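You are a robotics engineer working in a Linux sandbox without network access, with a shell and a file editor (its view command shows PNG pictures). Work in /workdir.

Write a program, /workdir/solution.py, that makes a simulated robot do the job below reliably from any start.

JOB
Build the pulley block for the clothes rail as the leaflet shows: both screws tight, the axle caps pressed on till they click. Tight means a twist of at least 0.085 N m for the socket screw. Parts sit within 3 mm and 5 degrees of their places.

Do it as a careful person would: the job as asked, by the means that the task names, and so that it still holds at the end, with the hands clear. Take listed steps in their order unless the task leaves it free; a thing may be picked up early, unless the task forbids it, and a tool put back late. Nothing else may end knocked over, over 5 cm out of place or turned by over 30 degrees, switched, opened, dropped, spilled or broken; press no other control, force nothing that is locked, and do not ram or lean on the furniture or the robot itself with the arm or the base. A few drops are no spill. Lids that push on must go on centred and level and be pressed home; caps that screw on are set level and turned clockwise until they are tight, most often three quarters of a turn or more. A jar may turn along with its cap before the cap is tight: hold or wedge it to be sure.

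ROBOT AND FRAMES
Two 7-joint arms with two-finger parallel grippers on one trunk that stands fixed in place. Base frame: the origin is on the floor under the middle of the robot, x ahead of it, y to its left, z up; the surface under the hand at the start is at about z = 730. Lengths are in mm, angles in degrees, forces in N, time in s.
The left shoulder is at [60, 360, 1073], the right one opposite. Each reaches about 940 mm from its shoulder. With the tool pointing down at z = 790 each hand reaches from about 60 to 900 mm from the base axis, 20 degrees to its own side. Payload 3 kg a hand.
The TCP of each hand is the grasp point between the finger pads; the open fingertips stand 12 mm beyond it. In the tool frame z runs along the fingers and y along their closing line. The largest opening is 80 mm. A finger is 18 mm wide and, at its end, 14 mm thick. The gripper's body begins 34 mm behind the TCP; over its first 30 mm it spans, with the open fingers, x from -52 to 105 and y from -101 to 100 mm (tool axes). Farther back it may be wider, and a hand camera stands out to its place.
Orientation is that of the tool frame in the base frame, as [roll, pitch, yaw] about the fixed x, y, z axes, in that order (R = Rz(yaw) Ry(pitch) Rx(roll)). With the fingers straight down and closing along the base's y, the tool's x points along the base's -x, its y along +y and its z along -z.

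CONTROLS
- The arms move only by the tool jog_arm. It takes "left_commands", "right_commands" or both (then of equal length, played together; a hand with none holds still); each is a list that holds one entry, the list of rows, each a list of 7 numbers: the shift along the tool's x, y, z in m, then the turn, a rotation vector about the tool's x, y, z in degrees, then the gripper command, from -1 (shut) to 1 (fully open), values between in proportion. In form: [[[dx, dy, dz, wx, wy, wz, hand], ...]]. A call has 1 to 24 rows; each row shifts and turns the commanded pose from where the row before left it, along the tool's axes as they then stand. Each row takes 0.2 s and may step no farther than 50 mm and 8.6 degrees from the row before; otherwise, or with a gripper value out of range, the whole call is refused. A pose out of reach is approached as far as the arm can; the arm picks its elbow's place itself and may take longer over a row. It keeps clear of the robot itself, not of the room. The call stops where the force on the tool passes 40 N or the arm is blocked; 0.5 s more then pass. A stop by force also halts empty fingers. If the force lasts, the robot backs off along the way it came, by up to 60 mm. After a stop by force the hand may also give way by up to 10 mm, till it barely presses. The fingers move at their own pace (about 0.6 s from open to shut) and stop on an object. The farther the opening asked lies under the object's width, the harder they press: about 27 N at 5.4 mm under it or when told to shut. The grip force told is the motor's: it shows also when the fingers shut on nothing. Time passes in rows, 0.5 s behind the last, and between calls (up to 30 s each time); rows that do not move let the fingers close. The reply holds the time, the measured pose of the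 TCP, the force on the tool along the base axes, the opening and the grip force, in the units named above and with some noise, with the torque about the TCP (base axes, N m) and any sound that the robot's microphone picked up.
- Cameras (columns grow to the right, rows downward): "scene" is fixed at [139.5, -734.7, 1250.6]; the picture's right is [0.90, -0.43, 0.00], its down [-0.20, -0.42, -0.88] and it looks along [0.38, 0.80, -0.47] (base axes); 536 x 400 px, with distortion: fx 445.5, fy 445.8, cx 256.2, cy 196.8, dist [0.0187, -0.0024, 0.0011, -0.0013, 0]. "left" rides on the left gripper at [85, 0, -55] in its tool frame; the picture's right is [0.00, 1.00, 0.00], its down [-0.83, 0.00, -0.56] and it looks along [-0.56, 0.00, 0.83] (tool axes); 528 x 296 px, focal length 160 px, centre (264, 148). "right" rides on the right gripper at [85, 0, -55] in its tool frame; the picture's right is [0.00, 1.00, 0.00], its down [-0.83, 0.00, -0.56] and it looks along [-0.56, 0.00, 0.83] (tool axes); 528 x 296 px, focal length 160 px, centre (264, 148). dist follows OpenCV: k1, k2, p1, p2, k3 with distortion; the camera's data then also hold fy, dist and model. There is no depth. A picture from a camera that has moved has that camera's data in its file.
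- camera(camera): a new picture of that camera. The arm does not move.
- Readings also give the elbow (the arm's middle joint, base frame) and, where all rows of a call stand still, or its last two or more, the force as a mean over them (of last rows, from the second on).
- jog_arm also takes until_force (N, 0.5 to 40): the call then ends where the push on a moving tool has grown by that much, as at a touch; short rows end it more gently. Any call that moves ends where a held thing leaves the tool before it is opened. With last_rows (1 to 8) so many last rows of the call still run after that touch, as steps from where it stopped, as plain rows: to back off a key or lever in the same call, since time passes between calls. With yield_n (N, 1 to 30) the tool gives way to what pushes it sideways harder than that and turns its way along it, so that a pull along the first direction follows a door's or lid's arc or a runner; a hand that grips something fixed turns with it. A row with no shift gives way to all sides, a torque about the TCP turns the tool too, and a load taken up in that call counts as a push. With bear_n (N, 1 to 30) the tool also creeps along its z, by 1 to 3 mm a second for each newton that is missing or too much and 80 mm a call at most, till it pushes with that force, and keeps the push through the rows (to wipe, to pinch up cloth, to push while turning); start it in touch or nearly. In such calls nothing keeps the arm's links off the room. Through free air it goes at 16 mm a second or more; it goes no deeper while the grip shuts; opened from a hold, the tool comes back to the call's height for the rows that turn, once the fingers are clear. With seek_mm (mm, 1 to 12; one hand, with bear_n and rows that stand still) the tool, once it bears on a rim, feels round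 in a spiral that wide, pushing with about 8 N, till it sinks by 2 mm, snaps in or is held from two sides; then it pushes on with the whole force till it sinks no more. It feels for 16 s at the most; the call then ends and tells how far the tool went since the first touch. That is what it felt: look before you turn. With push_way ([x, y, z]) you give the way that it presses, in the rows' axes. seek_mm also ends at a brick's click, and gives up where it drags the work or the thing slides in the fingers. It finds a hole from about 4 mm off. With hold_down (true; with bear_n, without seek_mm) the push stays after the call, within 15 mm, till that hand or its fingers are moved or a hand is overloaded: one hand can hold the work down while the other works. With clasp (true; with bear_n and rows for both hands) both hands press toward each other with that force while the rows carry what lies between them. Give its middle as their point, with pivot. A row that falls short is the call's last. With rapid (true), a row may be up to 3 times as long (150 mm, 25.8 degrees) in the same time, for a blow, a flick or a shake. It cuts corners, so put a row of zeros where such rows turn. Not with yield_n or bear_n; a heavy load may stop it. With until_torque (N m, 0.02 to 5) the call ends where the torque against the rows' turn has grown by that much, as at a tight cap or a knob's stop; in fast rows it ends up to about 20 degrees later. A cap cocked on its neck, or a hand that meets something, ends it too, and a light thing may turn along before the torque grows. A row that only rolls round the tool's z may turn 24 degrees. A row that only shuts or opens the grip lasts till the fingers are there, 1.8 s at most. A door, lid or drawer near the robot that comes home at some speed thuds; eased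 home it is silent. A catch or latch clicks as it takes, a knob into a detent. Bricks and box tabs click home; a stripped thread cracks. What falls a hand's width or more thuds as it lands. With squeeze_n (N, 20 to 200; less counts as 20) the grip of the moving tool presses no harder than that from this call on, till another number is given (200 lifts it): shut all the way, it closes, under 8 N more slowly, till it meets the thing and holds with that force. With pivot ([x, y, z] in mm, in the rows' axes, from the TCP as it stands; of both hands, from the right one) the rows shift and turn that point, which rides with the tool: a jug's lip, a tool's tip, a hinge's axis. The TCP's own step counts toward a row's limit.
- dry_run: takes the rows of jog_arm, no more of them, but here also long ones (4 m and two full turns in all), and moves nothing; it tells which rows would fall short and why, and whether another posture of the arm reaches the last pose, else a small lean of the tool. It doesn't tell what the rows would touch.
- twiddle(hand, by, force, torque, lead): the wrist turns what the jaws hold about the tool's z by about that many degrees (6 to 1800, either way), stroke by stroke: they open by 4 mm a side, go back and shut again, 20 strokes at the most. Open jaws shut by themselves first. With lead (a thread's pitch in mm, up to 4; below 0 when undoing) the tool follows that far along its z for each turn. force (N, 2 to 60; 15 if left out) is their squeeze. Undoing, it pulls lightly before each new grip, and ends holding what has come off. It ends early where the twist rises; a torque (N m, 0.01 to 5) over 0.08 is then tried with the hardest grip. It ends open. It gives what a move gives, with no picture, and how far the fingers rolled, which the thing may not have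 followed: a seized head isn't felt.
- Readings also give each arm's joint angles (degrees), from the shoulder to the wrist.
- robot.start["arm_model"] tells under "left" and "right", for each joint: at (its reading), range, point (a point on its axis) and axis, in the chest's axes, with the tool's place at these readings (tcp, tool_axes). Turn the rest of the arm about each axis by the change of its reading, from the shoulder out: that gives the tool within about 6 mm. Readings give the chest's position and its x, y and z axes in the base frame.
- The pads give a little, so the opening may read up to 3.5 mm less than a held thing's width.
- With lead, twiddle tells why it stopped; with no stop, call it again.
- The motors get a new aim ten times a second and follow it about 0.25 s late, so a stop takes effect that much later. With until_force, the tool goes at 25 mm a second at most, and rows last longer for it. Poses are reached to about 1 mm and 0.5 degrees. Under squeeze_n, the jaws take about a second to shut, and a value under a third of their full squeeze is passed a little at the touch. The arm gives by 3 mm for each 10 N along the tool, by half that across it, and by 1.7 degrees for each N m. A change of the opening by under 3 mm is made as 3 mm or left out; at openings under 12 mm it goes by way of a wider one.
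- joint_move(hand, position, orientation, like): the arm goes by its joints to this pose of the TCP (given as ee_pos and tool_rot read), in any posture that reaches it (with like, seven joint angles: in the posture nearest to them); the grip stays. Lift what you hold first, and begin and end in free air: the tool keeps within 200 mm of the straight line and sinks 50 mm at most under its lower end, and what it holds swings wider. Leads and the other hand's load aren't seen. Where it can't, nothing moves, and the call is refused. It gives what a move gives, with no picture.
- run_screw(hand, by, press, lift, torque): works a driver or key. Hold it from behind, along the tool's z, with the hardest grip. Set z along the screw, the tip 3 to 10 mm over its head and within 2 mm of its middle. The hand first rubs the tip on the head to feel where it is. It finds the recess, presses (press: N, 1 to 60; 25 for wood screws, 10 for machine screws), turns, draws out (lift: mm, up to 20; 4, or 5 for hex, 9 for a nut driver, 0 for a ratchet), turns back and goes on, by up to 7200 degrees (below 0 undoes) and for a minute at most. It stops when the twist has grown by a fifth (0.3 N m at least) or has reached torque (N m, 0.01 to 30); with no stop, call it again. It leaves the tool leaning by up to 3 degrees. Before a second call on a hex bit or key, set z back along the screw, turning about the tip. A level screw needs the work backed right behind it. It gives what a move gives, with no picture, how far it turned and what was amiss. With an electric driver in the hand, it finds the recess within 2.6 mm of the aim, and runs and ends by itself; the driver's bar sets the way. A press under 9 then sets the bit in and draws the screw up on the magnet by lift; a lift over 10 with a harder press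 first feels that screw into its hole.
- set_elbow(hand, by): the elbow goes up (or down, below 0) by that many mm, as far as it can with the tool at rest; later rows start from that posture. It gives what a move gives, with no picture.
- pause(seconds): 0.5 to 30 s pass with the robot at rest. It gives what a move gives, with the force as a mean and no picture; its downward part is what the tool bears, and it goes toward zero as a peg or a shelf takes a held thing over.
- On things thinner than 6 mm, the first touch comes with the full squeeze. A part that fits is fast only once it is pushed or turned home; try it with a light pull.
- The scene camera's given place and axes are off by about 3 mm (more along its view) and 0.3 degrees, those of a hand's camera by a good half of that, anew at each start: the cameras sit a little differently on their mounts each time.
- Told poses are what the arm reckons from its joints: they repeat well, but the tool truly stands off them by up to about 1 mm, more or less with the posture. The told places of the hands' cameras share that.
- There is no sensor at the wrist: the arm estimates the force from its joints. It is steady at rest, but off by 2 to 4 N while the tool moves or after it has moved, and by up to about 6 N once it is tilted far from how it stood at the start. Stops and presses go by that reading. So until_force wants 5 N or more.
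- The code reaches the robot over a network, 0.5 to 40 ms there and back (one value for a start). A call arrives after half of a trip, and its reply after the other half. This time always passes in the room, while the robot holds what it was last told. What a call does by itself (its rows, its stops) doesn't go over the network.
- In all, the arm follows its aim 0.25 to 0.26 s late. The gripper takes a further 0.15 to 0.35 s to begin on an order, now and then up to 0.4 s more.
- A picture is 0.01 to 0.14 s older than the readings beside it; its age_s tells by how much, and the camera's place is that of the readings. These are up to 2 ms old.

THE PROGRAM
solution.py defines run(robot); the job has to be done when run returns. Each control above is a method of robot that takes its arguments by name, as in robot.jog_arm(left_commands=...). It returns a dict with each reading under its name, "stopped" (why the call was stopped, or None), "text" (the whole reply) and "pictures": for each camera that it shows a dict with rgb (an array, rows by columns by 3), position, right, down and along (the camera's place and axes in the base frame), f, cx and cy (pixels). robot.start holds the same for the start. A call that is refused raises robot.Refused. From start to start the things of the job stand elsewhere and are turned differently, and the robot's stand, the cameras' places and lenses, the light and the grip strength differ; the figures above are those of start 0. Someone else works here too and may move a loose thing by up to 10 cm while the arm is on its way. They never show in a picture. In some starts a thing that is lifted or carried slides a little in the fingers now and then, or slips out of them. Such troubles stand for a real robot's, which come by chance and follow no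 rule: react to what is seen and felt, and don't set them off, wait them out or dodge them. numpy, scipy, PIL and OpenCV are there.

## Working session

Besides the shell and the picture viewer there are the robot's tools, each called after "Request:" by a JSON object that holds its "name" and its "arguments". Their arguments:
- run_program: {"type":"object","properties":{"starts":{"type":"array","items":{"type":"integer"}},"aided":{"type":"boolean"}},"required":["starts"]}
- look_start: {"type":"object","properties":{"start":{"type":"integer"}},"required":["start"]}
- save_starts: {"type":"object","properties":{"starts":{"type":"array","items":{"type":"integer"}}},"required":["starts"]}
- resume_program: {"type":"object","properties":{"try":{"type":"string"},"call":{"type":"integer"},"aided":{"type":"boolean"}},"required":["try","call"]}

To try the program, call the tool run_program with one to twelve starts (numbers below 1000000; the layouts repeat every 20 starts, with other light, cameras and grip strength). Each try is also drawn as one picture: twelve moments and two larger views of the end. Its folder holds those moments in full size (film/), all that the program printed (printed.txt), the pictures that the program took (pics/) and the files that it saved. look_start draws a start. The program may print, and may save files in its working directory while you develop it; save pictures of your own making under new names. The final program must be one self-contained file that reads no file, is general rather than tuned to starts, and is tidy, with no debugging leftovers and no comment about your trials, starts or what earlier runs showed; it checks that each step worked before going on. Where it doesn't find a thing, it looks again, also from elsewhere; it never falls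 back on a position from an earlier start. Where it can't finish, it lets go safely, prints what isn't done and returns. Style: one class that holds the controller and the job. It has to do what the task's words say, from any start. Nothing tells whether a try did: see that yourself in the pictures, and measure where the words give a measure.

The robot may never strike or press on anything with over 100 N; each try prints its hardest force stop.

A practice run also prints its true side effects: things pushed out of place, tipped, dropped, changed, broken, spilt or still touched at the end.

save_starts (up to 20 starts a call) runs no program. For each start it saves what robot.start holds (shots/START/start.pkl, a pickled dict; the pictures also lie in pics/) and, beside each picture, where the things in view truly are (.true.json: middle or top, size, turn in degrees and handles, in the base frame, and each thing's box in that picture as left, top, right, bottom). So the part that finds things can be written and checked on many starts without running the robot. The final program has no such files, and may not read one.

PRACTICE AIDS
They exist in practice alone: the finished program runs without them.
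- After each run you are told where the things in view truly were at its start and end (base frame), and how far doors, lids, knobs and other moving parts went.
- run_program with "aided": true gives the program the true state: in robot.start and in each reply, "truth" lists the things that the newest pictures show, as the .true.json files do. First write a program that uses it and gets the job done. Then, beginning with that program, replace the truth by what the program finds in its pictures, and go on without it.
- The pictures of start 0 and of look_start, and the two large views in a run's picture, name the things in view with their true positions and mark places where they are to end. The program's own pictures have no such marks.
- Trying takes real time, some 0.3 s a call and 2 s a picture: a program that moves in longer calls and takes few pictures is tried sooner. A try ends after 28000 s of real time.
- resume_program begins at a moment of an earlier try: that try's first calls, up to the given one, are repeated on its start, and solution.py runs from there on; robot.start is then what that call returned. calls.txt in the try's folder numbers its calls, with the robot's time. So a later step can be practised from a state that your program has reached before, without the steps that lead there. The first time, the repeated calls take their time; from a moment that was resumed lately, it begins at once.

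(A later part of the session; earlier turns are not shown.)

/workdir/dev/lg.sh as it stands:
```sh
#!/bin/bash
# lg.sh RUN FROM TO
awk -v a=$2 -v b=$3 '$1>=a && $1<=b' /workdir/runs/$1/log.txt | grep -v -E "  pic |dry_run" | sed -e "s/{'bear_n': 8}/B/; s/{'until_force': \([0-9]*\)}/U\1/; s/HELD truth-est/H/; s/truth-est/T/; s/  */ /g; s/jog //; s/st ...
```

Request:
{"name": "run_program", "arguments": {"starts": [144,145,146,147,148,149,150,151,152,153,154,155], "aided": true}}

```text
start 144: the program ran to its end; ended at 848 s after 485 calls; force stops 0; side effects: none; picture: runs/024_start144/film.png
truly, at the start (base frame, mm): upper cheek middle [673.0, -99.0, 758.0], turned -90.0 degrees; axle middle [495.0, 65.0, 769.0], turned -90.0 degrees; flanged bush middle [424.0, 128.0, 751.0], turned 23.0 degrees; large sheave middle [598.0, 224.0, 737.0], turned -99.0 degrees; axle middle [550.0, 65.0, 769.0], turned -90.0 degrees; flanged bush middle [372.0, -65.0, 751.0], turned 38.0 degrees; small sheave middle [660.0, 33.0, 749.0], turned -130.0 degrees; hanging eye middle [452.0, -93.0, 753.0], turned 34.0 degrees; spacer middle [539.0, 213.0, 740.0], turned 0.0 degrees; axle cap middle [426.0, -318.0, 748.0], turned -143.0 degrees; socket screw middle [545.0, -265.0, 769.0], turned -90.0 degrees; axle cap middle [431.0, -236.0, 748.0], turned 12.0 degrees; socket screw middle [595.0, -265.0, 769.0], turned -90.0 degrees; hex screwdriver middle [640.0, -355.0, 815.0], turned -90.0 degrees; pulley board middle [545.0, -100.0, 760.0], turned -90.0 degrees; lower cheek middle [575.0, -99.0, 748.0], turned -90.0 degrees
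truly, at the end (base frame, mm): upper cheek middle [575.0, -99.0, 778.0], turned -91.0 degrees; axle middle [575.0, -126.0, 769.0], turned -89.0 degrees; flanged bush middle [575.0, -126.0, 763.0], turned 23.0 degrees; large sheave middle [576.0, -76.0, 763.0], turned -84.0 degrees; axle middle [576.0, -76.0, 769.0], turned -91.0 degrees; flanged bush middle [576.0, -76.0, 763.0], turned 37.0 degrees; small sheave middle [575.0, -126.0, 763.0], turned -131.0 degrees; hanging eye middle [577.0, -14.0, 761.0], turned -91.0 degrees; spacer middle [575.0, -167.0, 761.0], turned -44.0 degrees; axle cap middle [576.0, -76.0, 791.0], turned -144.0 degrees; socket screw middle [574.0, -166.0, 767.0], turned 94.0 degrees; axle cap middle [575.0, -126.0, 791.0], turned 10.0 degrees; socket screw middle [576.0, -30.0, 767.0], turned 106.0 degrees; hex screwdriver middle [640.0, -355.0, 815.0], turned -90.0 degrees
Trying to fit the spacer: the spacer does not go into its seat
Trying to tighten a screw: the driver missed the socket
The pulley block is built.

start 145: the program ran to its end; ended at 937 s after 528 calls; force stops 0; side effects: none; picture: runs/024_start145/film.png
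truly, at the start (base frame, mm): upper cheek middle [723.0, 51.0, 758.0], turned -90.0 degrees; axle middle [545.0, 215.0, 769.0], turned -90.0 degrees; flanged bush middle [441.0, 158.0, 751.0], turned -95.0 degrees; large sheave middle [697.0, 346.0, 747.0], turned 101.0 degrees; axle middle [600.0, 215.0, 769.0], turned -90.0 degrees; flanged bush middle [501.0, 369.0, 739.0], turned 2.0 degrees; small sheave middle [738.0, 181.0, 749.0], turned -108.0 degrees; hanging eye middle [607.0, -208.0, 753.0], turned 155.0 degrees; spacer middle [453.0, 286.0, 753.0], turned 47.0 degrees; axle cap middle [489.0, -233.0, 748.0], turned -86.0 degrees; socket screw middle [595.0, -115.0, 769.0], turned -90.0 degrees; axle cap middle [433.0, -18.0, 748.0], turned 48.0 degrees; socket screw middle [645.0, -115.0, 769.0], turned -90.0 degrees; hex screwdriver middle [690.0, -205.0, 815.0], turned -90.0 degrees; lower cheek middle [625.0, 51.0, 748.0], turned -90.0 degrees; pulley board middle [595.0, 50.0, 760.0], turned -90.0 degrees
truly, at the end (base frame, mm): upper cheek middle [625.0, 51.0, 778.0], turned -90.0 degrees; axle middle [625.0, 24.0, 769.0], turned -79.0 degrees; large sheave middle [626.0, 74.0, 763.0], turned 27.0 degrees; axle middle [625.0, 74.0, 769.0], turned -102.0 degrees; hanging eye middle [626.0, 135.0, 761.0], turned -91.0 degrees; spacer middle [624.0, -16.0, 761.0], turned 47.0 degrees; axle cap middle [625.0, 74.0, 791.0], turned -86.0 degrees; socket screw middle [624.0, -16.0, 767.0], turned 83.0 degrees; axle cap middle [625.0, 24.0, 791.0], turned 48.0 degrees; socket screw middle [626.0, 120.0, 767.0], turned 79.0 degrees
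Trying to fit the axle: the axle is no longer where it was
The pulley block is built.

start 146: the program ran to its end; ended at 983 s after 582 calls; force stops 0; side effects: none; picture: runs/024_start146/film.png
truly, at the start (base frame, mm): upper cheek middle [623.0, 1.0, 758.0], turned -90.0 degrees; axle middle [445.0, 165.0, 769.0], turned -90.0 degrees; flanged bush middle [451.0, 84.0, 751.0], turned -167.0 degrees; large sheave middle [576.0, 271.0, 749.0], turned 47.0 degrees; axle middle [500.0, 165.0, 769.0], turned -90.0 degrees; flanged bush middle [462.0, 263.0, 751.0], turned -100.0 degrees; small sheave middle [666.0, 297.0, 747.0], turned 106.0 degrees; hanging eye middle [372.0, 62.0, 753.0], turned 139.0 degrees; spacer middle [332.0, -218.0, 753.0], turned 157.0 degrees; axle cap middle [400.0, -217.0, 748.0], turned 50.0 degrees; socket screw middle [495.0, -165.0, 769.0], turned -90.0 degrees; axle cap middle [352.0, -65.0, 748.0], turned -16.0 degrees; socket screw middle [545.0, -165.0, 769.0], turned -90.0 degrees; hex screwdriver middle [590.0, -255.0, 815.0], turned -90.0 degrees; lower cheek middle [525.0, 1.0, 748.0], turned -90.0 degrees; pulley leaflet middle [818.0, -15.0, 863.0], turned -94.0 degrees
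truly, at the end (base frame, mm): upper cheek middle [525.0, 3.0, 778.0], turned -90.0 degrees; axle middle [525.0, -25.0, 769.0], turned -169.0 degrees; flanged bush middle [526.0, 25.0, 763.0], turned -169.0 degrees; large sheave middle [525.0, 25.0, 763.0], turned 31.0 degrees; axle middle [525.0, 25.0, 769.0], turned -89.0 degrees; small sheave middle [524.0, -25.0, 763.0], turned 100.0 degrees; hanging eye middle [526.0, 87.0, 761.0], turned -91.0 degrees; axle cap middle [400.0, -217.0, 748.0], turned 50.0 degrees; socket screw middle [524.0, -65.0, 767.0], turned 88.0 degrees; axle cap middle [352.0, -65.0, 748.0], turned -16.0 degrees; socket screw middle [526.0, 71.0, 767.0], turned 89.0 degrees; hex screwdriver middle [590.0, -255.0, 815.0], turned -90.0 degrees
Trying to fit the axle: the axle slipped from the fingers
Trying to fit the hanging eye: the hanging eye slipped from the fingers
Trying to fit the hanging eye: the hanging eye slipped from the fingers
Trying to fit the spacer: the spacer slipped from the fingers
Trying to tighten a screw: the driver missed the socket
Trying to tighten a screw: the driver missed the socket
Trying to tighten a screw: the driver missed the socket
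Trying to tighten a screw: the driver missed the socket
Trying to tighten a screw: the driver missed the socket
Trying to tighten a screw: the driver missed the socket
Trying to tighten a screw: the driver missed the socket
Not done: tighten a screw; tighten a screw; put the screwdriver back; set an axle cap on; press an axle cap home; set an axle cap on; press an axle cap home

start 147: the program ran to its end; ended at 862 s after 487 calls; force stops 0; side effects: none; picture: runs/024_start147/film.png
truly, at the start (base frame, mm): upper cheek middle [623.0, -49.0, 758.0], turned -90.0 degrees; axle middle [445.0, 115.0, 769.0], turned -90.0 degrees; flanged bush middle [358.0, 173.0, 751.0], turned 95.0 degrees; large sheave middle [587.0, 283.0, 737.0], turned 52.0 degrees; axle middle [500.0, 115.0, 769.0], turned -90.0 degrees; flanged bush middle [349.0, 93.0, 751.0], turned 91.0 degrees; small sheave middle [552.0, 115.0, 749.0], turned 18.0 degrees; hanging eye middle [387.0, 274.0, 741.0], turned 53.0 degrees; spacer middle [537.0, -282.0, 753.0], turned -38.0 degrees; axle cap middle [458.0, -120.0, 748.0], turned -139.0 degrees; socket screw middle [495.0, -215.0, 769.0], turned -90.0 degrees; axle cap middle [410.0, -155.0, 748.0], turned 44.0 degrees; socket screw middle [545.0, -215.0, 769.0], turned -90.0 degrees; hex screwdriver middle [590.0, -305.0, 815.0], turned -90.0 degrees; pulley leaflet middle [828.0, -156.0, 863.0], turned -95.0 degrees; lower cheek middle [525.0, -49.0, 748.0], turned -90.0 degrees
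truly, at the end (base frame, mm): upper cheek middle [525.0, -47.0, 778.0], turned -91.0 degrees; axle middle [525.0, -75.0, 769.0], turned -36.0 degrees; flanged bush middle [525.0, -75.0, 763.0], turned 119.0 degrees; large sheave middle [526.0, -25.0, 763.0], turned 73.0 degrees; axle middle [525.0, -25.0, 769.0], turned -57.0 degrees; flanged bush middle [525.0, -25.0, 763.0], turned 112.0 degrees; small sheave middle [525.0, -75.0, 763.0], turned -1.0 degrees; hanging eye middle [527.0, 36.0, 761.0], turned -91.0 degrees; spacer middle [524.0, -115.0, 761.0], turned -53.0 degrees; axle cap middle [458.0, -120.0, 748.0], turned -139.0 degrees; socket screw middle [524.0, -115.0, 767.0], turned 83.0 degrees; axle cap middle [410.0, -155.0, 748.0], turned 44.0 degrees; socket screw middle [526.0, 21.0, 767.0], turned 84.0 degrees; hex screwdriver middle [590.0, -307.0, 815.0], turned -90.0 degrees
Trying to tighten a screw: the driver missed the socket
Trying to tighten a screw: the driver missed the socket
Trying to tighten a screw: the driver missed the socket
Trying to tighten a screw: the driver missed the socket
Trying to tighten a screw: the driver missed the socket
Trying to tighten a screw: the driver missed the socket
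Trying to tighten a screw: the driver missed the socket
Not done: tighten a screw; tighten a screw; put the screwdriver back; set an axle cap on; press an axle cap home; set an axle cap on; press an axle cap home

start 148: the program ran to its end; ended at 892 s after 517 calls; force stops 0; side effects: none; picture: runs/024_start148/film.png
truly, at the start (base frame, mm): upper cheek middle [623.0, 1.0, 758.0], turned -90.0 degrees; axle middle [445.0, 165.0, 769.0], turned -90.0 degrees; flanged bush middle [504.0, 330.0, 739.0], turned -61.0 degrees; large sheave middle [561.0, 166.0, 749.0], turned 93.0 degrees; axle middle [500.0, 165.0, 769.0], turned -90.0 degrees; flanged bush middle [532.0, 287.0, 751.0], turned 174.0 degrees; small sheave middle [672.0, 279.0, 749.0], turned 75.0 degrees; hanging eye middle [414.0, -226.0, 753.0], turned 85.0 degrees; spacer middle [364.0, -263.0, 753.0], turned -33.0 degrees; axle cap middle [343.0, -91.0, 748.0], turned -169.0 degrees; socket screw middle [495.0, -165.0, 769.0], turned -90.0 degrees; axle cap middle [462.0, -97.0, 748.0], turned -3.0 degrees; socket screw middle [545.0, -165.0, 769.0], turned -90.0 degrees; hex screwdriver middle [590.0, -255.0, 815.0], turned -90.0 degrees; lower cheek middle [525.0, 1.0, 748.0], turned -90.0 degrees; pulley board middle [495.0, 0.0, 760.0], turned -90.0 degrees
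truly, at the end (base frame, mm): upper cheek middle [525.0, 2.0, 778.0], turned -91.0 degrees; axle middle [525.0, -26.0, 769.0], turned -91.0 degrees; flanged bush middle [525.0, -25.0, 763.0], turned -63.0 degrees; large sheave middle [526.0, 25.0, 763.0], turned 72.0 degrees; axle middle [526.0, 24.0, 769.0], turned -102.0 degrees; flanged bush middle [526.0, 24.0, 763.0], turned 148.0 degrees; small sheave middle [525.0, -26.0, 763.0], turned -2.0 degrees; hanging eye middle [525.0, 86.0, 761.0], turned -90.0 degrees; spacer middle [525.0, -65.0, 761.0], turned -12.0 degrees; axle cap middle [525.0, -26.0, 791.0], turned -176.0 degrees; socket screw middle [525.0, -66.0, 767.0], turned 70.0 degrees; axle cap middle [526.0, 24.0, 791.0], turned 4.0 degrees; socket screw middle [526.0, 70.0, 767.0], turned 80.0 degrees; hex screwdriver middle [590.0, -254.0, 815.0], turned -90.0 degrees
Trying to fit the axle: the axle slipped from the fingers
Trying to fit the hanging eye: the hanging eye slipped from the fingers
Trying to tighten a screw: the driver missed the socket
Trying to tighten a screw: the driver missed the socket
Trying to tighten a screw: the driver missed the socket
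Trying to tighten a screw: the driver missed the socket
The pulley block is built.

start 149: the program ran to its end; ended at 765 s after 448 calls; force stops 0; side effects: none; picture: runs/024_start149/film.png
truly, at the start (base frame, mm): upper cheek middle [673.0, -99.0, 758.0], turned -90.0 degrees; axle middle [495.0, 65.0, 769.0], turned -90.0 degrees; flanged bush middle [405.0, 24.0, 751.0], turned -113.0 degrees; large sheave middle [637.0, 220.0, 737.0], turned -78.0 degrees; axle middle [550.0, 65.0, 769.0], turned -90.0 degrees; flanged bush middle [485.0, 24.0, 751.0], turned -46.0 degrees; small sheave middle [667.0, 145.0, 749.0], turned -3.0 degrees; hanging eye middle [484.0, -275.0, 753.0], turned 38.0 degrees; spacer middle [412.0, -311.0, 753.0], turned 46.0 degrees; axle cap middle [451.0, -426.0, 736.0], turned 18.0 degrees; socket screw middle [545.0, -265.0, 769.0], turned -90.0 degrees; axle cap middle [380.0, -142.0, 748.0], turned -10.0 degrees; socket screw middle [595.0, -265.0, 769.0], turned -90.0 degrees; hex screwdriver middle [640.0, -355.0, 815.0], turned -90.0 degrees; lower cheek middle [575.0, -99.0, 748.0], turned -90.0 degrees; pulley leaflet middle [858.0, 20.0, 863.0], turned -87.0 degrees
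truly, at the end (base frame, mm): upper cheek middle [575.0, -98.0, 778.0], turned -90.0 degrees; axle middle [575.0, -126.0, 769.0], turned -92.0 degrees; flanged bush middle [575.0, -126.0, 763.0], turned -113.0 degrees; large sheave middle [576.0, -76.0, 763.0], turned -79.0 degrees; axle middle [575.0, -76.0, 769.0], turned -87.0 degrees; flanged bush middle [576.0, -76.0, 763.0], turned -47.0 degrees; small sheave middle [575.0, -126.0, 763.0], turned -20.0 degrees; hanging eye middle [576.0, -14.0, 761.0], turned -91.0 degrees; spacer middle [574.0, -166.0, 761.0], turned 60.0 degrees; axle cap middle [575.0, -76.0, 791.0], turned -118.0 degrees; socket screw middle [574.0, -166.0, 767.0], turned 83.0 degrees; axle cap middle [575.0, -125.0, 792.0], turned -10.0 degrees; socket screw middle [576.0, -30.0, 767.0], turned 71.0 degrees; hex screwdriver middle [640.0, -357.0, 815.0], turned -90.0 degrees
The pulley block is built.

start 150: the program ran to its end; ended at 1270 s after 756 calls; force stops 0; side effects: none; picture: runs/024_start150/film.png
truly, at the start (base frame, mm): upper cheek middle [723.0, -99.0, 758.0], turned -90.0 degrees; axle middle [545.0, 65.0, 769.0], turned -90.0 degrees; flanged bush middle [484.0, 70.0, 751.0], turned 48.0 degrees; large sheave middle [736.0, 140.0, 749.0], turned 104.0 degrees; axle middle [600.0, 65.0, 769.0], turned -90.0 degrees; flanged bush middle [484.0, 183.0, 751.0], turned -170.0 degrees; small sheave middle [650.0, 238.0, 737.0], turned 59.0 degrees; hanging eye middle [575.0, -223.0, 753.0], turned 14.0 degrees; spacer middle [538.0, -105.0, 753.0], turned 152.0 degrees; axle cap middle [556.0, -279.0, 748.0], turned 111.0 degrees; socket screw middle [595.0, -265.0, 769.0], turned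 -90.0 degrees; axle cap middle [618.0, -449.0, 736.0], turned -1.0 degrees; socket screw middle [645.0, -265.0, 769.0], turned -90.0 degrees; hex screwdriver middle [690.0, -355.0, 815.0], turned -90.0 degrees; pulley board middle [595.0, -100.0, 760.0], turned -90.0 degrees; lower cheek middle [625.0, -99.0, 748.0], turned -90.0 degrees
truly, at the end (base frame, mm): upper cheek middle [626.0, -99.0, 778.0], turned -89.0 degrees; axle middle [625.0, -126.0, 769.0], turned -101.0 degrees; large sheave middle [625.0, -77.0, 763.0], turned 58.0 degrees; axle middle [625.0, -76.0, 769.0], turned -97.0 degrees; small sheave middle [625.0, -126.0, 763.0], turned 40.0 degrees; hanging eye middle [626.0, -14.0, 761.0], turned -89.0 degrees; spacer middle [624.0, -166.0, 761.0], turned 149.0 degrees; axle cap middle [556.0, -279.0, 748.0], turned 111.0 degrees; socket screw middle [524.0, -197.0, 746.0], turned 21.0 degrees; axle cap middle [618.0, -449.0, 736.0], turned -1.0 degrees; socket screw middle [626.0, -30.0, 767.0], turned 81.0 degrees; hex screwdriver middle [690.0, -355.0, 815.0], turned -90.0 degrees
Trying to insert a screw: the socket screw does not go into its seat
Trying to insert a screw: the socket screw does not go into its seat
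Trying to insert a screw: the socket screw does not go into its seat
Trying to insert a screw: the right hand did not get through
Trying to insert a screw: the right hand did not get through
Trying to insert a screw: the right hand did not get through
Trying to insert a screw: the fingertips missed the socket screw
Not done: insert a screw; run a screw in; tighten a screw; tighten a screw; put the screwdriver back; set an axle cap on; press an axle cap home; set an axle cap on; press an axle cap home

start 151: the program ran to its end; ended at 747 s after 430 calls; force stops 0; side effects: none; picture: runs/024_start151/film.png
truly, at the start (base frame, mm): upper cheek middle [673.0, 1.0, 758.0], turned -90.0 degrees; axle middle [495.0, 165.0, 769.0], turned -90.0 degrees; flanged bush middle [390.0, 37.0, 751.0], turned -90.0 degrees; large sheave middle [641.0, 311.0, 744.0], turned -142.0 degrees; axle middle [550.0, 165.0, 769.0], turned -90.0 degrees; flanged bush middle [402.0, 160.0, 751.0], turned -24.0 degrees; small sheave middle [686.0, 226.0, 749.0], turned 158.0 degrees; hanging eye middle [497.0, -45.0, 753.0], turned -40.0 degrees; spacer middle [438.0, -273.0, 753.0], turned 135.0 degrees; axle cap middle [522.0, 45.0, 748.0], turned 129.0 degrees; socket screw middle [545.0, -165.0, 769.0], turned -90.0 degrees; axle cap middle [455.0, -137.0, 748.0], turned -125.0 degrees; socket screw middle [595.0, -165.0, 769.0], turned -90.0 degrees; hex screwdriver middle [640.0, -255.0, 815.0], turned -90.0 degrees; lower cheek middle [575.0, 1.0, 748.0], turned -90.0 degrees; pulley board middle [545.0, 0.0, 760.0], turned -90.0 degrees
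truly, at the end (base frame, mm): upper cheek middle [576.0, 0.0, 778.0], turned -91.0 degrees; large sheave middle [576.0, 23.0, 763.0], turned 139.0 degrees; small sheave middle [575.0, -27.0, 763.0], turned 97.0 degrees; hanging eye middle [577.0, 85.0, 761.0], turned -91.0 degrees; axle cap middle [575.0, -27.0, 791.0], turned 128.0 degrees; socket screw middle [574.0, -66.0, 767.0], turned 80.0 degrees; axle cap middle [575.0, 24.0, 791.0], turned -126.0 degrees; socket screw middle [576.0, 69.0, 767.0], turned 78.0 degrees; hex screwdriver middle [640.0, -257.0, 815.0], turned -90.0 degrees
The pulley block is built.

start 152: the program ran to its end; ended at 799 s after 478 calls; force stops 0; side effects: none; picture: runs/024_start152/film.png
truly, at the start (base frame, mm): upper cheek middle [623.0, -49.0, 758.0], turned -90.0 degrees; axle middle [445.0, 115.0, 769.0], turned -90.0 degrees; flanged bush middle [473.0, 252.0, 744.0], turned -38.0 degrees; large sheave middle [618.0, 82.0, 749.0], turned 177.0 degrees; axle middle [500.0, 115.0, 769.0], turned -90.0 degrees; flanged bush middle [368.0, -16.0, 751.0], turned -177.0 degrees; small sheave middle [607.0, 283.0, 737.0], turned -176.0 degrees; hanging eye middle [396.0, -173.0, 753.0], turned 113.0 degrees; spacer middle [322.0, -126.0, 753.0], turned -73.0 degrees; axle cap middle [355.0, -312.0, 748.0], turned 87.0 degrees; socket screw middle [495.0, -215.0, 769.0], turned -90.0 degrees; axle cap middle [370.0, -233.0, 748.0], turned 170.0 degrees; socket screw middle [545.0, -215.0, 769.0], turned -90.0 degrees; hex screwdriver middle [590.0, -305.0, 815.0], turned -90.0 degrees; pulley leaflet middle [833.0, 37.0, 863.0], turned -81.0 degrees; lower cheek middle [525.0, -49.0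, 748.0], turned -90.0 degrees
truly, at the end (base frame, mm): upper cheek middle [525.0, -49.0, 778.0], turned -90.0 degrees; axle middle [525.0, -76.0, 769.0], turned -89.0 degrees; flanged bush middle [525.0, -76.0, 763.0], turned -118.0 degrees; large sheave middle [525.0, -26.0, 763.0], turned 163.0 degrees; axle middle [525.0, -26.0, 769.0], turned -85.0 degrees; flanged bush middle [525.0, -26.0, 763.0], turned 169.0 degrees; small sheave middle [524.0, -76.0, 763.0], turned -174.0 degrees; hanging eye middle [526.0, 35.0, 761.0], turned -90.0 degrees; spacer middle [524.0, -117.0, 761.0], turned -76.0 degrees; axle cap middle [525.0, -76.0, 791.0], turned 102.0 degrees; socket screw middle [524.0, -116.0, 767.0], turned 79.0 degrees; axle cap middle [525.0, -26.0, 791.0], turned 167.0 degrees; socket screw middle [526.0, 20.0, 767.0], turned 89.0 degrees; hex screwdriver middle [590.0, -304.0, 815.0], turned -89.0 degrees
Trying to fit the flanged bush: the flanged bush slipped from the fingers
Trying to fit the small sheave: the small sheave slipped from the fingers
Trying to fit the hanging eye: the hanging eye slipped from the fingers
Trying to fit the hanging eye: the hand met something on its way down
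The pulley block is built.

start 153: the program ran to its end; ended at 780 s after 440 calls; force stops 1, the hardest at 40 N; side effects: none; picture: runs/024_start153/film.png
truly, at the start (base frame, mm): upper cheek middle [573.0, 51.0, 758.0], turned -90.0 degrees; axle middle [395.0, 215.0, 769.0], turned -90.0 degrees; flanged bush middle [382.0, 153.0, 751.0], turned 158.0 degrees; large sheave middle [593.0, 336.0, 749.0], turned 65.0 degrees; axle middle [450.0, 215.0, 769.0], turned -90.0 degrees; flanged bush middle [439.0, 329.0, 751.0], turned 38.0 degrees; small sheave middle [562.0, 212.0, 749.0], turned -105.0 degrees; hanging eye middle [330.0, 312.0, 753.0], turned -20.0 degrees; spacer middle [323.0, -146.0, 753.0], turned 150.0 degrees; axle cap middle [457.0, -64.0, 748.0], turned -85.0 degrees; socket screw middle [445.0, -115.0, 769.0], turned -90.0 degrees; axle cap middle [491.0, -310.0, 736.0], turned 163.0 degrees; socket screw middle [495.0, -115.0, 769.0], turned -90.0 degrees; hex screwdriver middle [540.0, -205.0, 815.0], turned -90.0 degrees; lower cheek middle [475.0, 51.0, 748.0], turned -90.0 degrees; pulley leaflet middle [770.0, 102.0, 863.0], turned -94.0 degrees
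truly, at the end (base frame, mm): upper cheek middle [475.0, 51.0, 778.0], turned -90.0 degrees; axle middle [475.0, 24.0, 769.0], turned -90.0 degrees; large sheave middle [475.0, 74.0, 763.0], turned 21.0 degrees; axle middle [475.0, 74.0, 769.0], turned -90.0 degrees; hanging eye middle [476.0, 135.0, 761.0], turned -91.0 degrees; spacer middle [474.0, -17.0, 761.0], turned 128.0 degrees; axle cap middle [475.0, 24.0, 791.0], turned -85.0 degrees; socket screw middle [474.0, -16.0, 767.0], turned 79.0 degrees; axle cap middle [475.0, 74.0, 791.0], turned 177.0 degrees; socket screw middle [476.0, 120.0, 767.0], turned 76.0 degrees; hex screwdriver middle [540.0, -205.0, 815.0], turned -90.0 degrees
Trying to run a screw in: the hand was stopped in a stroke
The pulley block is built.

start 154: the program ran to its end; ended at 742 s after 453 calls; force stops 0; side effects: none; picture: runs/024_start154/film.png
truly, at the start (base frame, mm): upper cheek middle [573.0, 1.0, 758.0], turned -90.0 degrees; axle middle [395.0, 165.0, 769.0], turned -90.0 degrees; flanged bush middle [366.0, 227.0, 751.0], turned -112.0 degrees; large sheave middle [554.0, 278.0, 749.0], turned -151.0 degrees; axle middle [450.0, 165.0, 769.0], turned -90.0 degrees; flanged bush middle [420.0, 118.0, 751.0], turned -33.0 degrees; small sheave middle [524.0, 162.0, 749.0], turned -175.0 degrees; hanging eye middle [335.0, 23.0, 753.0], turned -18.0 degrees; spacer middle [277.0, -87.0, 753.0], turned -175.0 degrees; axle cap middle [452.0, -339.0, 736.0], turned -138.0 degrees; socket screw middle [445.0, -165.0, 769.0], turned -90.0 degrees; axle cap middle [331.0, -204.0, 748.0], turned -107.0 degrees; socket screw middle [495.0, -165.0, 769.0], turned -90.0 degrees; hex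 screwdriver middle [540.0, -255.0, 815.0], turned -90.0 degrees; lower cheek middle [475.0, 1.0, 748.0], turned -90.0 degrees; pulley board middle [445.0, 0.0, 760.0], turned -90.0 degrees
truly, at the end (base frame, mm): upper cheek middle [475.0, 2.0, 778.0], turned -91.0 degrees; axle middle [474.0, -25.0, 769.0], turned -91.0 degrees; flanged bush middle [475.0, -25.0, 763.0], turned -113.0 degrees; large sheave middle [475.0, 25.0, 763.0], turned -152.0 degrees; axle middle [475.0, 25.0, 769.0], turned -87.0 degrees; flanged bush middle [475.0, 25.0, 763.0], turned -33.0 degrees; small sheave middle [475.0, -25.0, 763.0], turned -176.0 degrees; hanging eye middle [476.0, 86.0, 761.0], turned -91.0 degrees; spacer middle [475.0, -65.0, 761.0], turned -151.0 degrees; axle cap middle [475.0, 25.0, 791.0], turned -123.0 degrees; socket screw middle [474.0, -65.0, 767.0], turned 74.0 degrees; axle cap middle [474.0, -25.0, 792.0], turned -108.0 degrees; socket screw middle [476.0, 71.0, 767.0], turned 72.0 degrees; hex screwdriver middle [541.0, -255.0, 815.0], turned -90.0 degrees
Trying to fit the spacer: the spacer slipped from the fingers
Trying to fit the spacer: the spacer slipped from the fingers
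The pulley block is built.

start 155: the program ran to its end; ended at 766 s after 449 calls; force stops 0; side effects: none; picture: runs/024_start155/film.png
truly, at the start (base frame, mm): upper cheek middle [573.0, -49.0, 758.0], turned -90.0 degrees; axle middle [395.0, 115.0, 769.0], turned -90.0 degrees; flanged bush middle [356.0, 161.0, 751.0], turned 21.0 degrees; large sheave middle [603.0, 211.0, 749.0], turned 167.0 degrees; axle middle [450.0, 115.0, 769.0], turned -90.0 degrees; flanged bush middle [302.0, 128.0, 751.0], turned 160.0 degrees; small sheave middle [512.0, 136.0, 749.0], turned -179.0 degrees; hanging eye middle [455.0, 282.0, 741.0], turned 59.0 degrees; spacer middle [397.0, 24.0, 753.0], turned 46.0 degrees; axle cap middle [350.0, -170.0, 748.0], turned 127.0 degrees; socket screw middle [445.0, -215.0, 769.0], turned -90.0 degrees; axle cap middle [355.0, -387.0, 736.0], turned -93.0 degrees; socket screw middle [495.0, -215.0, 769.0], turned -90.0 degrees; hex screwdriver middle [540.0, -305.0, 815.0], turned -90.0 degrees; lower cheek middle [475.0, -49.0, 748.0], turned -90.0 degrees; pulley board middle [445.0, -50.0, 760.0], turned -90.0 degrees
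truly, at the end (base frame, mm): upper cheek middle [475.0, -47.0, 778.0], turned -91.0 degrees; axle middle [474.0, -75.0, 769.0], turned -91.0 degrees; large sheave middle [475.0, -24.0, 763.0], turned 107.0 degrees; small sheave middle [474.0, -74.0, 763.0], turned 180.0 degrees; hanging eye middle [476.0, 37.0, 761.0], turned -91.0 degrees; spacer middle [474.0, -115.0, 761.0], turned 39.0 degrees; axle cap middle [475.0, -24.0, 791.0], turned 127.0 degrees; socket screw middle [474.0, -115.0, 767.0], turned 104.0 degrees; axle cap middle [474.0, -74.0, 791.0], turned -93.0 degrees; hex screwdriver middle [540.0, -303.0, 815.0], turned -89.0 degrees
Trying to set an axle cap on: the right hand did not get through
The pulley block is built.
```

```bash
cd /workdir/dev; grep -n -E "TIGHTEN|SNAG" ../runs/024_start147/log.txt | cut -c1-100; n=$(grep -E "TIGHTEN" ../runs/024_start147/log.txt | head -1 | awk '{print $1}'); ./lg.sh 024_start147 $n $((n+62)) 200
```

```text
509: 329  597.0 TIGHTEN right (0, 71, 772.5)
546: 357  640.2 SNAG RuntimeError('the driver missed the socket')
547: 357  640.2 TIGHTEN right (0, 71, 772.5)
568: 374  669.9 SNAG RuntimeError('the driver missed the socket')
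569: 374  669.9 TIGHTEN right (0, 71, 772.5)
590: 391  699.8 SNAG RuntimeError('the driver missed the socket')
591: 391  699.8 TIGHTEN right (0, 71, 772.5)
613: 409  730.6 SNAG RuntimeError('the driver missed the socket')
614: 409  730.6 TIGHTEN right (0, 71, 772.5)
635: 426  760.7 SNAG RuntimeError('the driver missed the socket')
636: 426  760.7 TIGHTEN right (0, 71, 772.5)
657: 443  791.0 SNAG RuntimeError('the driver missed the socket')
658: 443  791.0 TIGHTEN right (0, 71, 772.5)
680: 461  821.7 SNAG RuntimeError('the driver missed the socket')
 329 597.0 r 6 U6 [526.1 -115.3 802. ] [192.3 0. 0. ] F [-3.7, -1.2, 5.9] w 0.0 right joints allow a turn about the tool's z of: [320.0, -80.0] | STOP
 329 597.0 TIGHTEN right (0, 71, 772.5)
 329 597.0 FIND right hex screwdriver
 330 597.9 r 1 [526.6 -115.2 820.9] [192.3 0. 0. ] F [-0.8, -1.0, 0.5] w 0.0 right joints allow a turn about the tool's z of: [320.0, -80.0]
 331 600.2 r 9 [563.1 -283.7 933.9] [141. -0.3 -0.1] F [-1.3, 0.2, 0.7] w 0.0 right joints allow a turn about the tool's z of: [250.0, -110.0]
 333 603.6 r 14 [612.6 -278.3 933.7] [51.1 0.1 0. ] F [-1.9, -1.6, 0.2] w 0.0 right joints allow a turn about the tool's z of: [160.0, -200.0]
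 334 603.6 confirm 2 hex screwdriver [592.1 -304.4 814.7] moved [1. -0.1 -0.3] share 0.51 merit 4.5 T [-2.1 -0.6 0.3] tilt 0 yaw -90
 334 603.6 TAKE right hex screwdriver 
 336 605.5 r 5 [592.7 -304.6 905. ] [67.3 0.1 0.1] F [-0.7, 1.3, 1.6] w 40.0 right joints allow a turn about the tool's z of: [180.0, -180.0]
 337 605.5 confirm 1 hex screwdriver [591.5 -304.7 814.9] moved [-0.6 -0.3 0.2] share 0.54 merit 4.1 T [-1.5 -0.3 0.1] tilt 0 yaw -90
 338 606.3 r 1 [591.4 -304.1 906.1] [67.2 0.1 0. ] F [0.2, -0.6, 0.7] w 40.0 right joints allow a turn about the tool's z of: [180.0, -180.0]
 339 609.2 r 12 U7 [590.8 -304. 859.1] [67.2 0.1 0.1] F [-0.9, -3.2, 2.4] w 40.0 right joints allow a turn about the tool's z of: [180.0, -190.0]
 340 610.5 r 2 [591.4 -304. 858.7] [67.2 0.1 0.1] F [-0.7, -2.5, 1.6] w 25.4 right joints allow a turn about the tool's z of: [180.0, -190.0]
 340 610.5 ways 760 ('cost 1', ([67.4, -0. , 0. ]), ([67.4, -0. , 0. ]), 'lean 0')
 341 611.5 r 2 [591.1 -304. 912.6] [67.2 0.1 0.1] F [0.9, -0.8, -0.7] w 25.4 H [-0.9 -0.7 0.1] tilt 1 yaw -90 right joints allow a turn about the tool's z of: [180.0, -180.0]
 342 615.4 r 17 [540.4 20.8 918.7] [154.2 0.3 -0.2] F [-1.0, -2.4, 0.8] w 25.4 H [0.1 -0.7 -0. ] tilt 0 yaw -3 right joints allow a turn about the tool's z of: [230.0, -130.0]
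 343 620.2 r 20 U6 [540.7 21.2 895.9] [154.2 0.3 -0.2] F [-0.7, -1.8, 3.4] w 25.4 H [-0.2 -1.1 0.8] tilt 0 yaw -3 right joints allow a turn about the tool's z of: [270.0, -130.0] | STOP
 343 620.2 SIGHT right 
 344 620.9 r 1 [541. 20.4 918. ] [154.2 0.3 -0.2] F [-1.0, -0.9, -0.9] w 25.4 H [0.5 -0.3 0.7] tilt 0 yaw -3 right joints allow a turn about the tool's z of: [230.0, -130.0]
 345 622.2 r 4 [526.2 21. 922.9] [154.1 -0.2 -0.1] F [-0.1, -1.0, 0.5] w 25.4 H [0.6 -1. 0.8] tilt 0 yaw -3 right joints allow a turn about the tool's z of: [230.0, -130.0]
 346 622.2 tip hex screwdriver [2.2 0. ] 0.52 slack 1.4 lean 0.3 T [0.6 -1. 0.8] tilt 0 yaw -3
 346 622.2 host [1.5 1.5 -1. ]
 347 623.3 r 1 [528. 22. 910.1] [153.7 -0.2 -0.1] F [0.1, -2.1, 1.6] w 25.4 H [-0.2 -1. 0.6] tilt 0 yaw -4 right joints allow a turn about the tool's z of: [230.0, -130.0]
 348 624.8 r 5 [527.6 22.4 911.2] [141.3 0.1 0.1] F [-0.4, -1.9, 0.2] w 25.4 H [0.2 -1.1 0.5] tilt 1 yaw -16 right joints allow a turn about the tool's z of: [220.0, -140.0]
 349 628.0 r 14 U6 [527.8 22.5 902.1] [141.3 0.1 0.1] F [0.1, -1.8, 2.7] w 25.4 H [-0. -1.2 0.6] tilt 1 yaw -16 right joints allow a turn about the tool's z of: [220.0, -140.0] | STOP
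 350 629.6 r 5 B [528.1 22.9 902. ] [129.1 0.1 0. ] F [-0.9, -1.2, 7.1] w 25.4 H [-0.3 -0.6 0.7] tilt 0 yaw -28 right joints allow a turn about the tool's z of: [210.0, -150.0]
 351 631.1 r 5 B [528.2 23.2 901.7] [117.1 0.2 -0.2] F [-0.3, -0.9, 6.5] w 25.4 H [-0.5 -0.9 1. ] tilt 0 yaw -40 right joints allow a turn about the tool's z of: [200.0, -170.0]
 352 632.6 r 5 B [528.7 23.3 901.7] [105.2 0.2 -0.1] F [-0.3, -1.9, 6.1] w 25.4 H [0.1 -0.9 1. ] tilt 0 yaw -52 right joints allow a turn about the tool's z of: [180.0, -180.0]
 353 634.1 r 5 B [528.2 23.1 901.7] [93.1 -0. -0.3] F [0.5, -0.8, 7.6] w 25.4 H [-0.4 -0.8 1. ] tilt 0 yaw -64 right joints allow a turn about the tool's z of: [170.0, -190.0]
 354 635.7 r 5 B [528.1 23. 901.7] [81.2 -0.1 -0.2] F [-1.6, 0.0, 6.4] w 25.4 H [-0.2 -0.7 1. ] tilt 0 yaw -76 right joints allow a turn about the tool's z of: [160.0, -200.0]
 355 637.2 r 5 B [528.3 23. 901.7] [69.1 -0.1 -0.3] F [-0.2, 0.7, 6.5] w 25.4 H [-0.4 -0.7 1. ] tilt 0 yaw -88 right joints allow a turn about the tool's z of: [150.0, -210.0]
 356 638.7 r 5 B [528. 23.1 901.7] [57.2 -0.1 -0.4] F [-1.0, -2.1, 7.1] w 25.4 H [-1.1 -0.7 1. ] tilt 0 yaw -100 right joints allow a turn about the tool's z of: [140.0, -230.0]
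 357 640.2 r 5 B [528.1 23.1 901.7] [45.2 -0.1 -0.1] F [-0.1, -0.8, 8.1] w 25.4 H [-1. -0.9 1. ] tilt 0 yaw -112 right joints allow a turn about the tool's z of: [130.0, -240.0]
 357 640.2 SNAG RuntimeError('the driver missed the socket')
 357 640.2 TIGHTEN right (0, 71, 772.5)
 358 641.0 r 1 [527.8 22.6 914.6] [45.2 0.1 -0.1] F [-0.4, -1.4, -1.6] w 25.4 H [-0.6 -0.3 0.1] tilt 0 yaw -112 right joints allow a turn about the tool's z of: [120.0, -240.0]
 359 645.7 r 21 [540.3 21.2 917.9] [154.3 0.3 0.2] F [-1.4, -0.7, 0.3] w 25.4 H [0.3 -0.8 0.8] tilt 1 yaw -3 right joints allow a turn about the tool's z of: [230.0, -130.0]
 360 650.2 r 20 U6 [540.2 20.7 896. ] [154.4 0.2 0.2] F [-0.1, -0.3, 5.2] w 25.4 H [0.5 -0.3 0.7] tilt 1 yaw -3 right joints allow a turn about the tool's z of: [270.0, -130.0]
 360 650.2 SIGHT right 
 361 651.0 r 1 [540.2 20.5 917.4] [154.4 0.2 0.2] F [-0.2, -2.2, -1.3] w 25.4 H [0.5 -0.1 0.3] tilt 1 yaw -3 right joints allow a turn about the tool's z of: [230.0, -130.0]
 362 652.3 r 4 [526.9 21.1 921.9] [154.4 0.2 0.2] F [1.4, -2.0, 0.2] w 25.4 H [0.8 -0.7 0.8] tilt 1 yaw -3 right joints allow a turn about the tool's z of: [230.0, -130.0]
 363 652.3 tip hex screwdriver [0.8 -0.8] 0.41 slack 0.6 lean 0.2 T [0.8 -0.7 0.8] tilt 1 yaw -3
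 363 652.3 host [1.5 1.7 -1. ]
 364 653.2 r 1 [527.5 23.8 910.5] [153.2 0.1 -0.2] F [-1.2, -1.9, 0.6] w 25.4 H [0.1 -0.7 0.2] tilt 0 yaw -4 right joints allow a turn about the tool's z of: [230.0, -130.0]
 365 654.8 r 5 [527.6 23.4 910. ] [141.4 -0.1 -0.2] F [0.4, -1.4, 0.6] w 25.4 H [0.1 -1.4 0.7] tilt 0 yaw -16 right joints allow a turn about the tool's z of: [220.0, -140.0]
 366 657.7 r 13 U6 [527.5 23.2 901.9] [141.4 -0.1 -0.2] F [-0.5, -2.1, 1.6] w 25.4 H [0.2 -1.2 0.8] tilt 0 yaw -16 right joints allow a turn about the tool's z of: [220.0, -140.0] | STOP
 367 659.2 r 5 B [527.4 23.8 901.8] [129. 0.1 -0.5] F [1.0, -0.9, 6.8] w 25.4 H [0.1 -0.7 0.9] tilt 0 yaw -28 right joints allow a turn about the tool's z of: [210.0, -150.0]
 368 660.8 r 5 B [527.8 24.2 902. ] [117.2 0.1 -0.2] F [-1.4, -2.3, 8.1] w 25.4 H [-0.1 -0.9 0.7] tilt 0 yaw -40 right joints allow a turn about the tool's z of: [200.0, -170.0]
 369 662.3 r 5 B [527.8 24.2 902. ] [105.3 0. -0.2] F [0.0, 0.2, 7.3] w 25.4 H [-0. -0.9 0.7] tilt 0 yaw -52 right joints allow a turn about the tool's z of: [190.0, -180.0]
 370 663.8 r 5 B [527.7 24.5 902. ] [93.2 0.1 -0.2] F [-0.4, -1.5, 7.2] w 25.4 H [0.1 -1.1 0.7] tilt 0 yaw -64 right joints allow a turn about the tool's z of: [170.0, -190.0]
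 371 665.3 r 5 B [528. 24. 902.] [80.9 -0.3 -0.1] F [0.2, -0.1, 7.7] w 25.4 H [-0. -0.9 0.7] tilt 0 yaw -77 right joints allow a turn about the tool's z of: [160.0, -200.0]
 372 666.9 r 5 B [527.9 24.3 902. ] [69.3 -0.2 -0.1] F [0.2, -1.2, 7.9] w 25.4 H [-0.9 -1.1 0.7] tilt 0 yaw -88 right joints allow a turn about the tool's z of: [150.0, -210.0]
 373 668.4 r 5 B [528.1 24.1 902. ] [57.4 -0.1 0.1] F [-0.6, -1.9, 7.9] w 25.4 H [-0.9 -1. 0.7] tilt 0 yaw -100 right joints allow a turn about the tool's z of: [140.0, -230.0]
 374 669.9 r 5 B [527.6 23.8 902.1] [45.1 -0.2 0. ] F [-0.3, -0.8, 6.8] w 25.4 H [-0.5 -0.7 0.6] tilt 0 yaw -112 right joints allow a turn about the tool's z of: [130.0, -240.0]
 374 669.9 SNAG RuntimeError('the driver missed the socket')
 374 669.9 TIGHTEN right (0, 71, 772.5)
 375 670.7 r 1 [527.1 23.8 914.6] [45.1 -0.1 0. ] F [-0.1, 0.0, -1.3] w 25.4 H [-0.9 -0.6 0.1] tilt 0 yaw -112 right joints allow a turn about the tool's z of: [120.0, -240.0]
 376 675.4 r 21 [540.8 20.8 917.9] [154. -0.1 0.3] F [-0.6, -1.2, -1.1] w 25.4 H [0.1 -0.5 0.8] tilt 1 yaw -3 right joints allow a turn about the tool's z of: [230.0, -130.0]
 377 680.0 r 20 U6 [541.4 19.8 896. ] [154. -0.1 0.3] F [0.6, -1.0, 2.3] w 25.4 H [0.5 -0.5 0.7] tilt 1 yaw -3 right joints allow a turn about the tool's z of: [240.0, -130.0] | STOP
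 377 680.0 SIGHT right 
 378 680.8 r 1 [541.5 19.2 917.6] [153.9 -0.1 0.4] F [-0.2, -0.7, -0.2] w 25.4 H [0.4 -0.8 1.1] tilt 1 yaw -3 right joints allow a turn about the tool's z of: [240.0, -130.0]
 379 682.1 r 4 [525.7 21.5 923. ] [154.5 0.2 -0.2] F [-0.2, -1.1, -0.6] w 25.4 H [0.8 -0.4 0.7] tilt 0 yaw -3 right joints allow a turn about the tool's z of: [230.0, -130.0]
 380 682.1 tip hex screwdriver [1.8 -1. ] 0.52 slack 0.6 lean 1.1 T [0.2 -0.1 0.7] tilt 0 yaw -3
 380 682.1 host [1.3 1.5 -1. ]
 381 683.1 r 1 [527.1 22.1 911.1] [153.5 -0.7 -0.1] F [-0.7, -1.0, 1.1] w 25.4 H [-0.5 0. 0.6] tilt 1 yaw -4 right joints allow a turn about the tool's z of: [230.0, -130.0]
 382 684.6 r 5 [527.3 21.9 910.5] [141.3 -0.8 -0. ] F [-0.2, -1.2, -1.5] w 25.4 H [-0.6 -0.7 0.2] tilt 1 yaw -16 right joints allow a turn about the tool's z of: [220.0, -140.0]
 383 687.5 r 13 U6 [527.2 22.1 901.9] [141.3 -0.8 -0. ] F [0.2, -1.1, 1.3] w 25.4 H [-0.5 0.1 0.8] tilt 1 yaw -16 right joints allow a turn about the tool's z of: [220.0, -140.0] | STOP
 384 689.1 r 5 B [527.8 22.9 901.9] [129.2 -0.8 0.3] F [-1.7, -2.5, 7.7] w 25.4 H [0.2 -0.5 0.8] tilt 1 yaw -28 right joints allow a turn about the tool's z of: [210.0, -150.0]
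 385 690.6 r 5 B [527.6 22.7 901.9] [117.3 -1. 0.2] F [0.1, -1.9, 6.2] w 25.4 H [-0.5 -0.4 0.8] tilt 1 yaw -40 right joints allow a turn about the tool's z of: [200.0, -160.0]
 386 692.1 r 5 B [527.4 22.7 901.9] [105.5 -0.9 0. ] F [-0.8, -2.2, 6.7] w 25.4 H [-0.5 -0.4 0.8] tilt 1 yaw -52 right joints allow a turn about the tool's z of: [190.0, -180.0]
 387 693.7 r 5 B [528.1 22.6 901.9] [93.5 -1.1 0. ] F [0.3, -1.2, 7.6] w 25.4 H [-0.1 -0.5 0.8] tilt 1 yaw -64 right joints allow a turn about the tool's z of: [180.0, -190.0]
 388 695.2 r 5 B [528. 23.1 901.9] [81.1 -0.9 -0.3] F [-0.2, -0.6, 7.9] w 25.4 H [-0.2 0.2 0.8] tilt 1 yaw -76 right joints allow a turn about the tool's z of: [160.0, -200.0]
 389 696.7 r 5 B [527.8 22.7 901.9] [69.1 -1.1 -0.3] F [-0.2, -1.9, 7.5] w 25.4 H [0. -0.5 0.8] tilt 1 yaw -88 right joints allow a turn about the tool's z of: [150.0, -210.0]
 390 698.2 r 5 B [528.4 22.7 901.9] [57.2 -1.1 0. ] F [-0.1, 0.5, 7.1] w 25.4 H [-0.3 -0.6 0.8] tilt 1 yaw -100 right joints allow a turn about the tool's z of: [140.0, -230.0]
 391 699.8 r 5 B [527.8 22.7 902.1] [45.3 -1.2 -0.2] F [-1.0, -1.4, 7.1] w 25.4 H [0.1 0.4 0.6] tilt 1 yaw -112 right joints allow a turn about the tool's z of: [130.0, -240.0]
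 391 699.8 SNAG RuntimeError('the driver missed the socket')
 391 699.8 TIGHTEN right (0, 71, 772.5)
```

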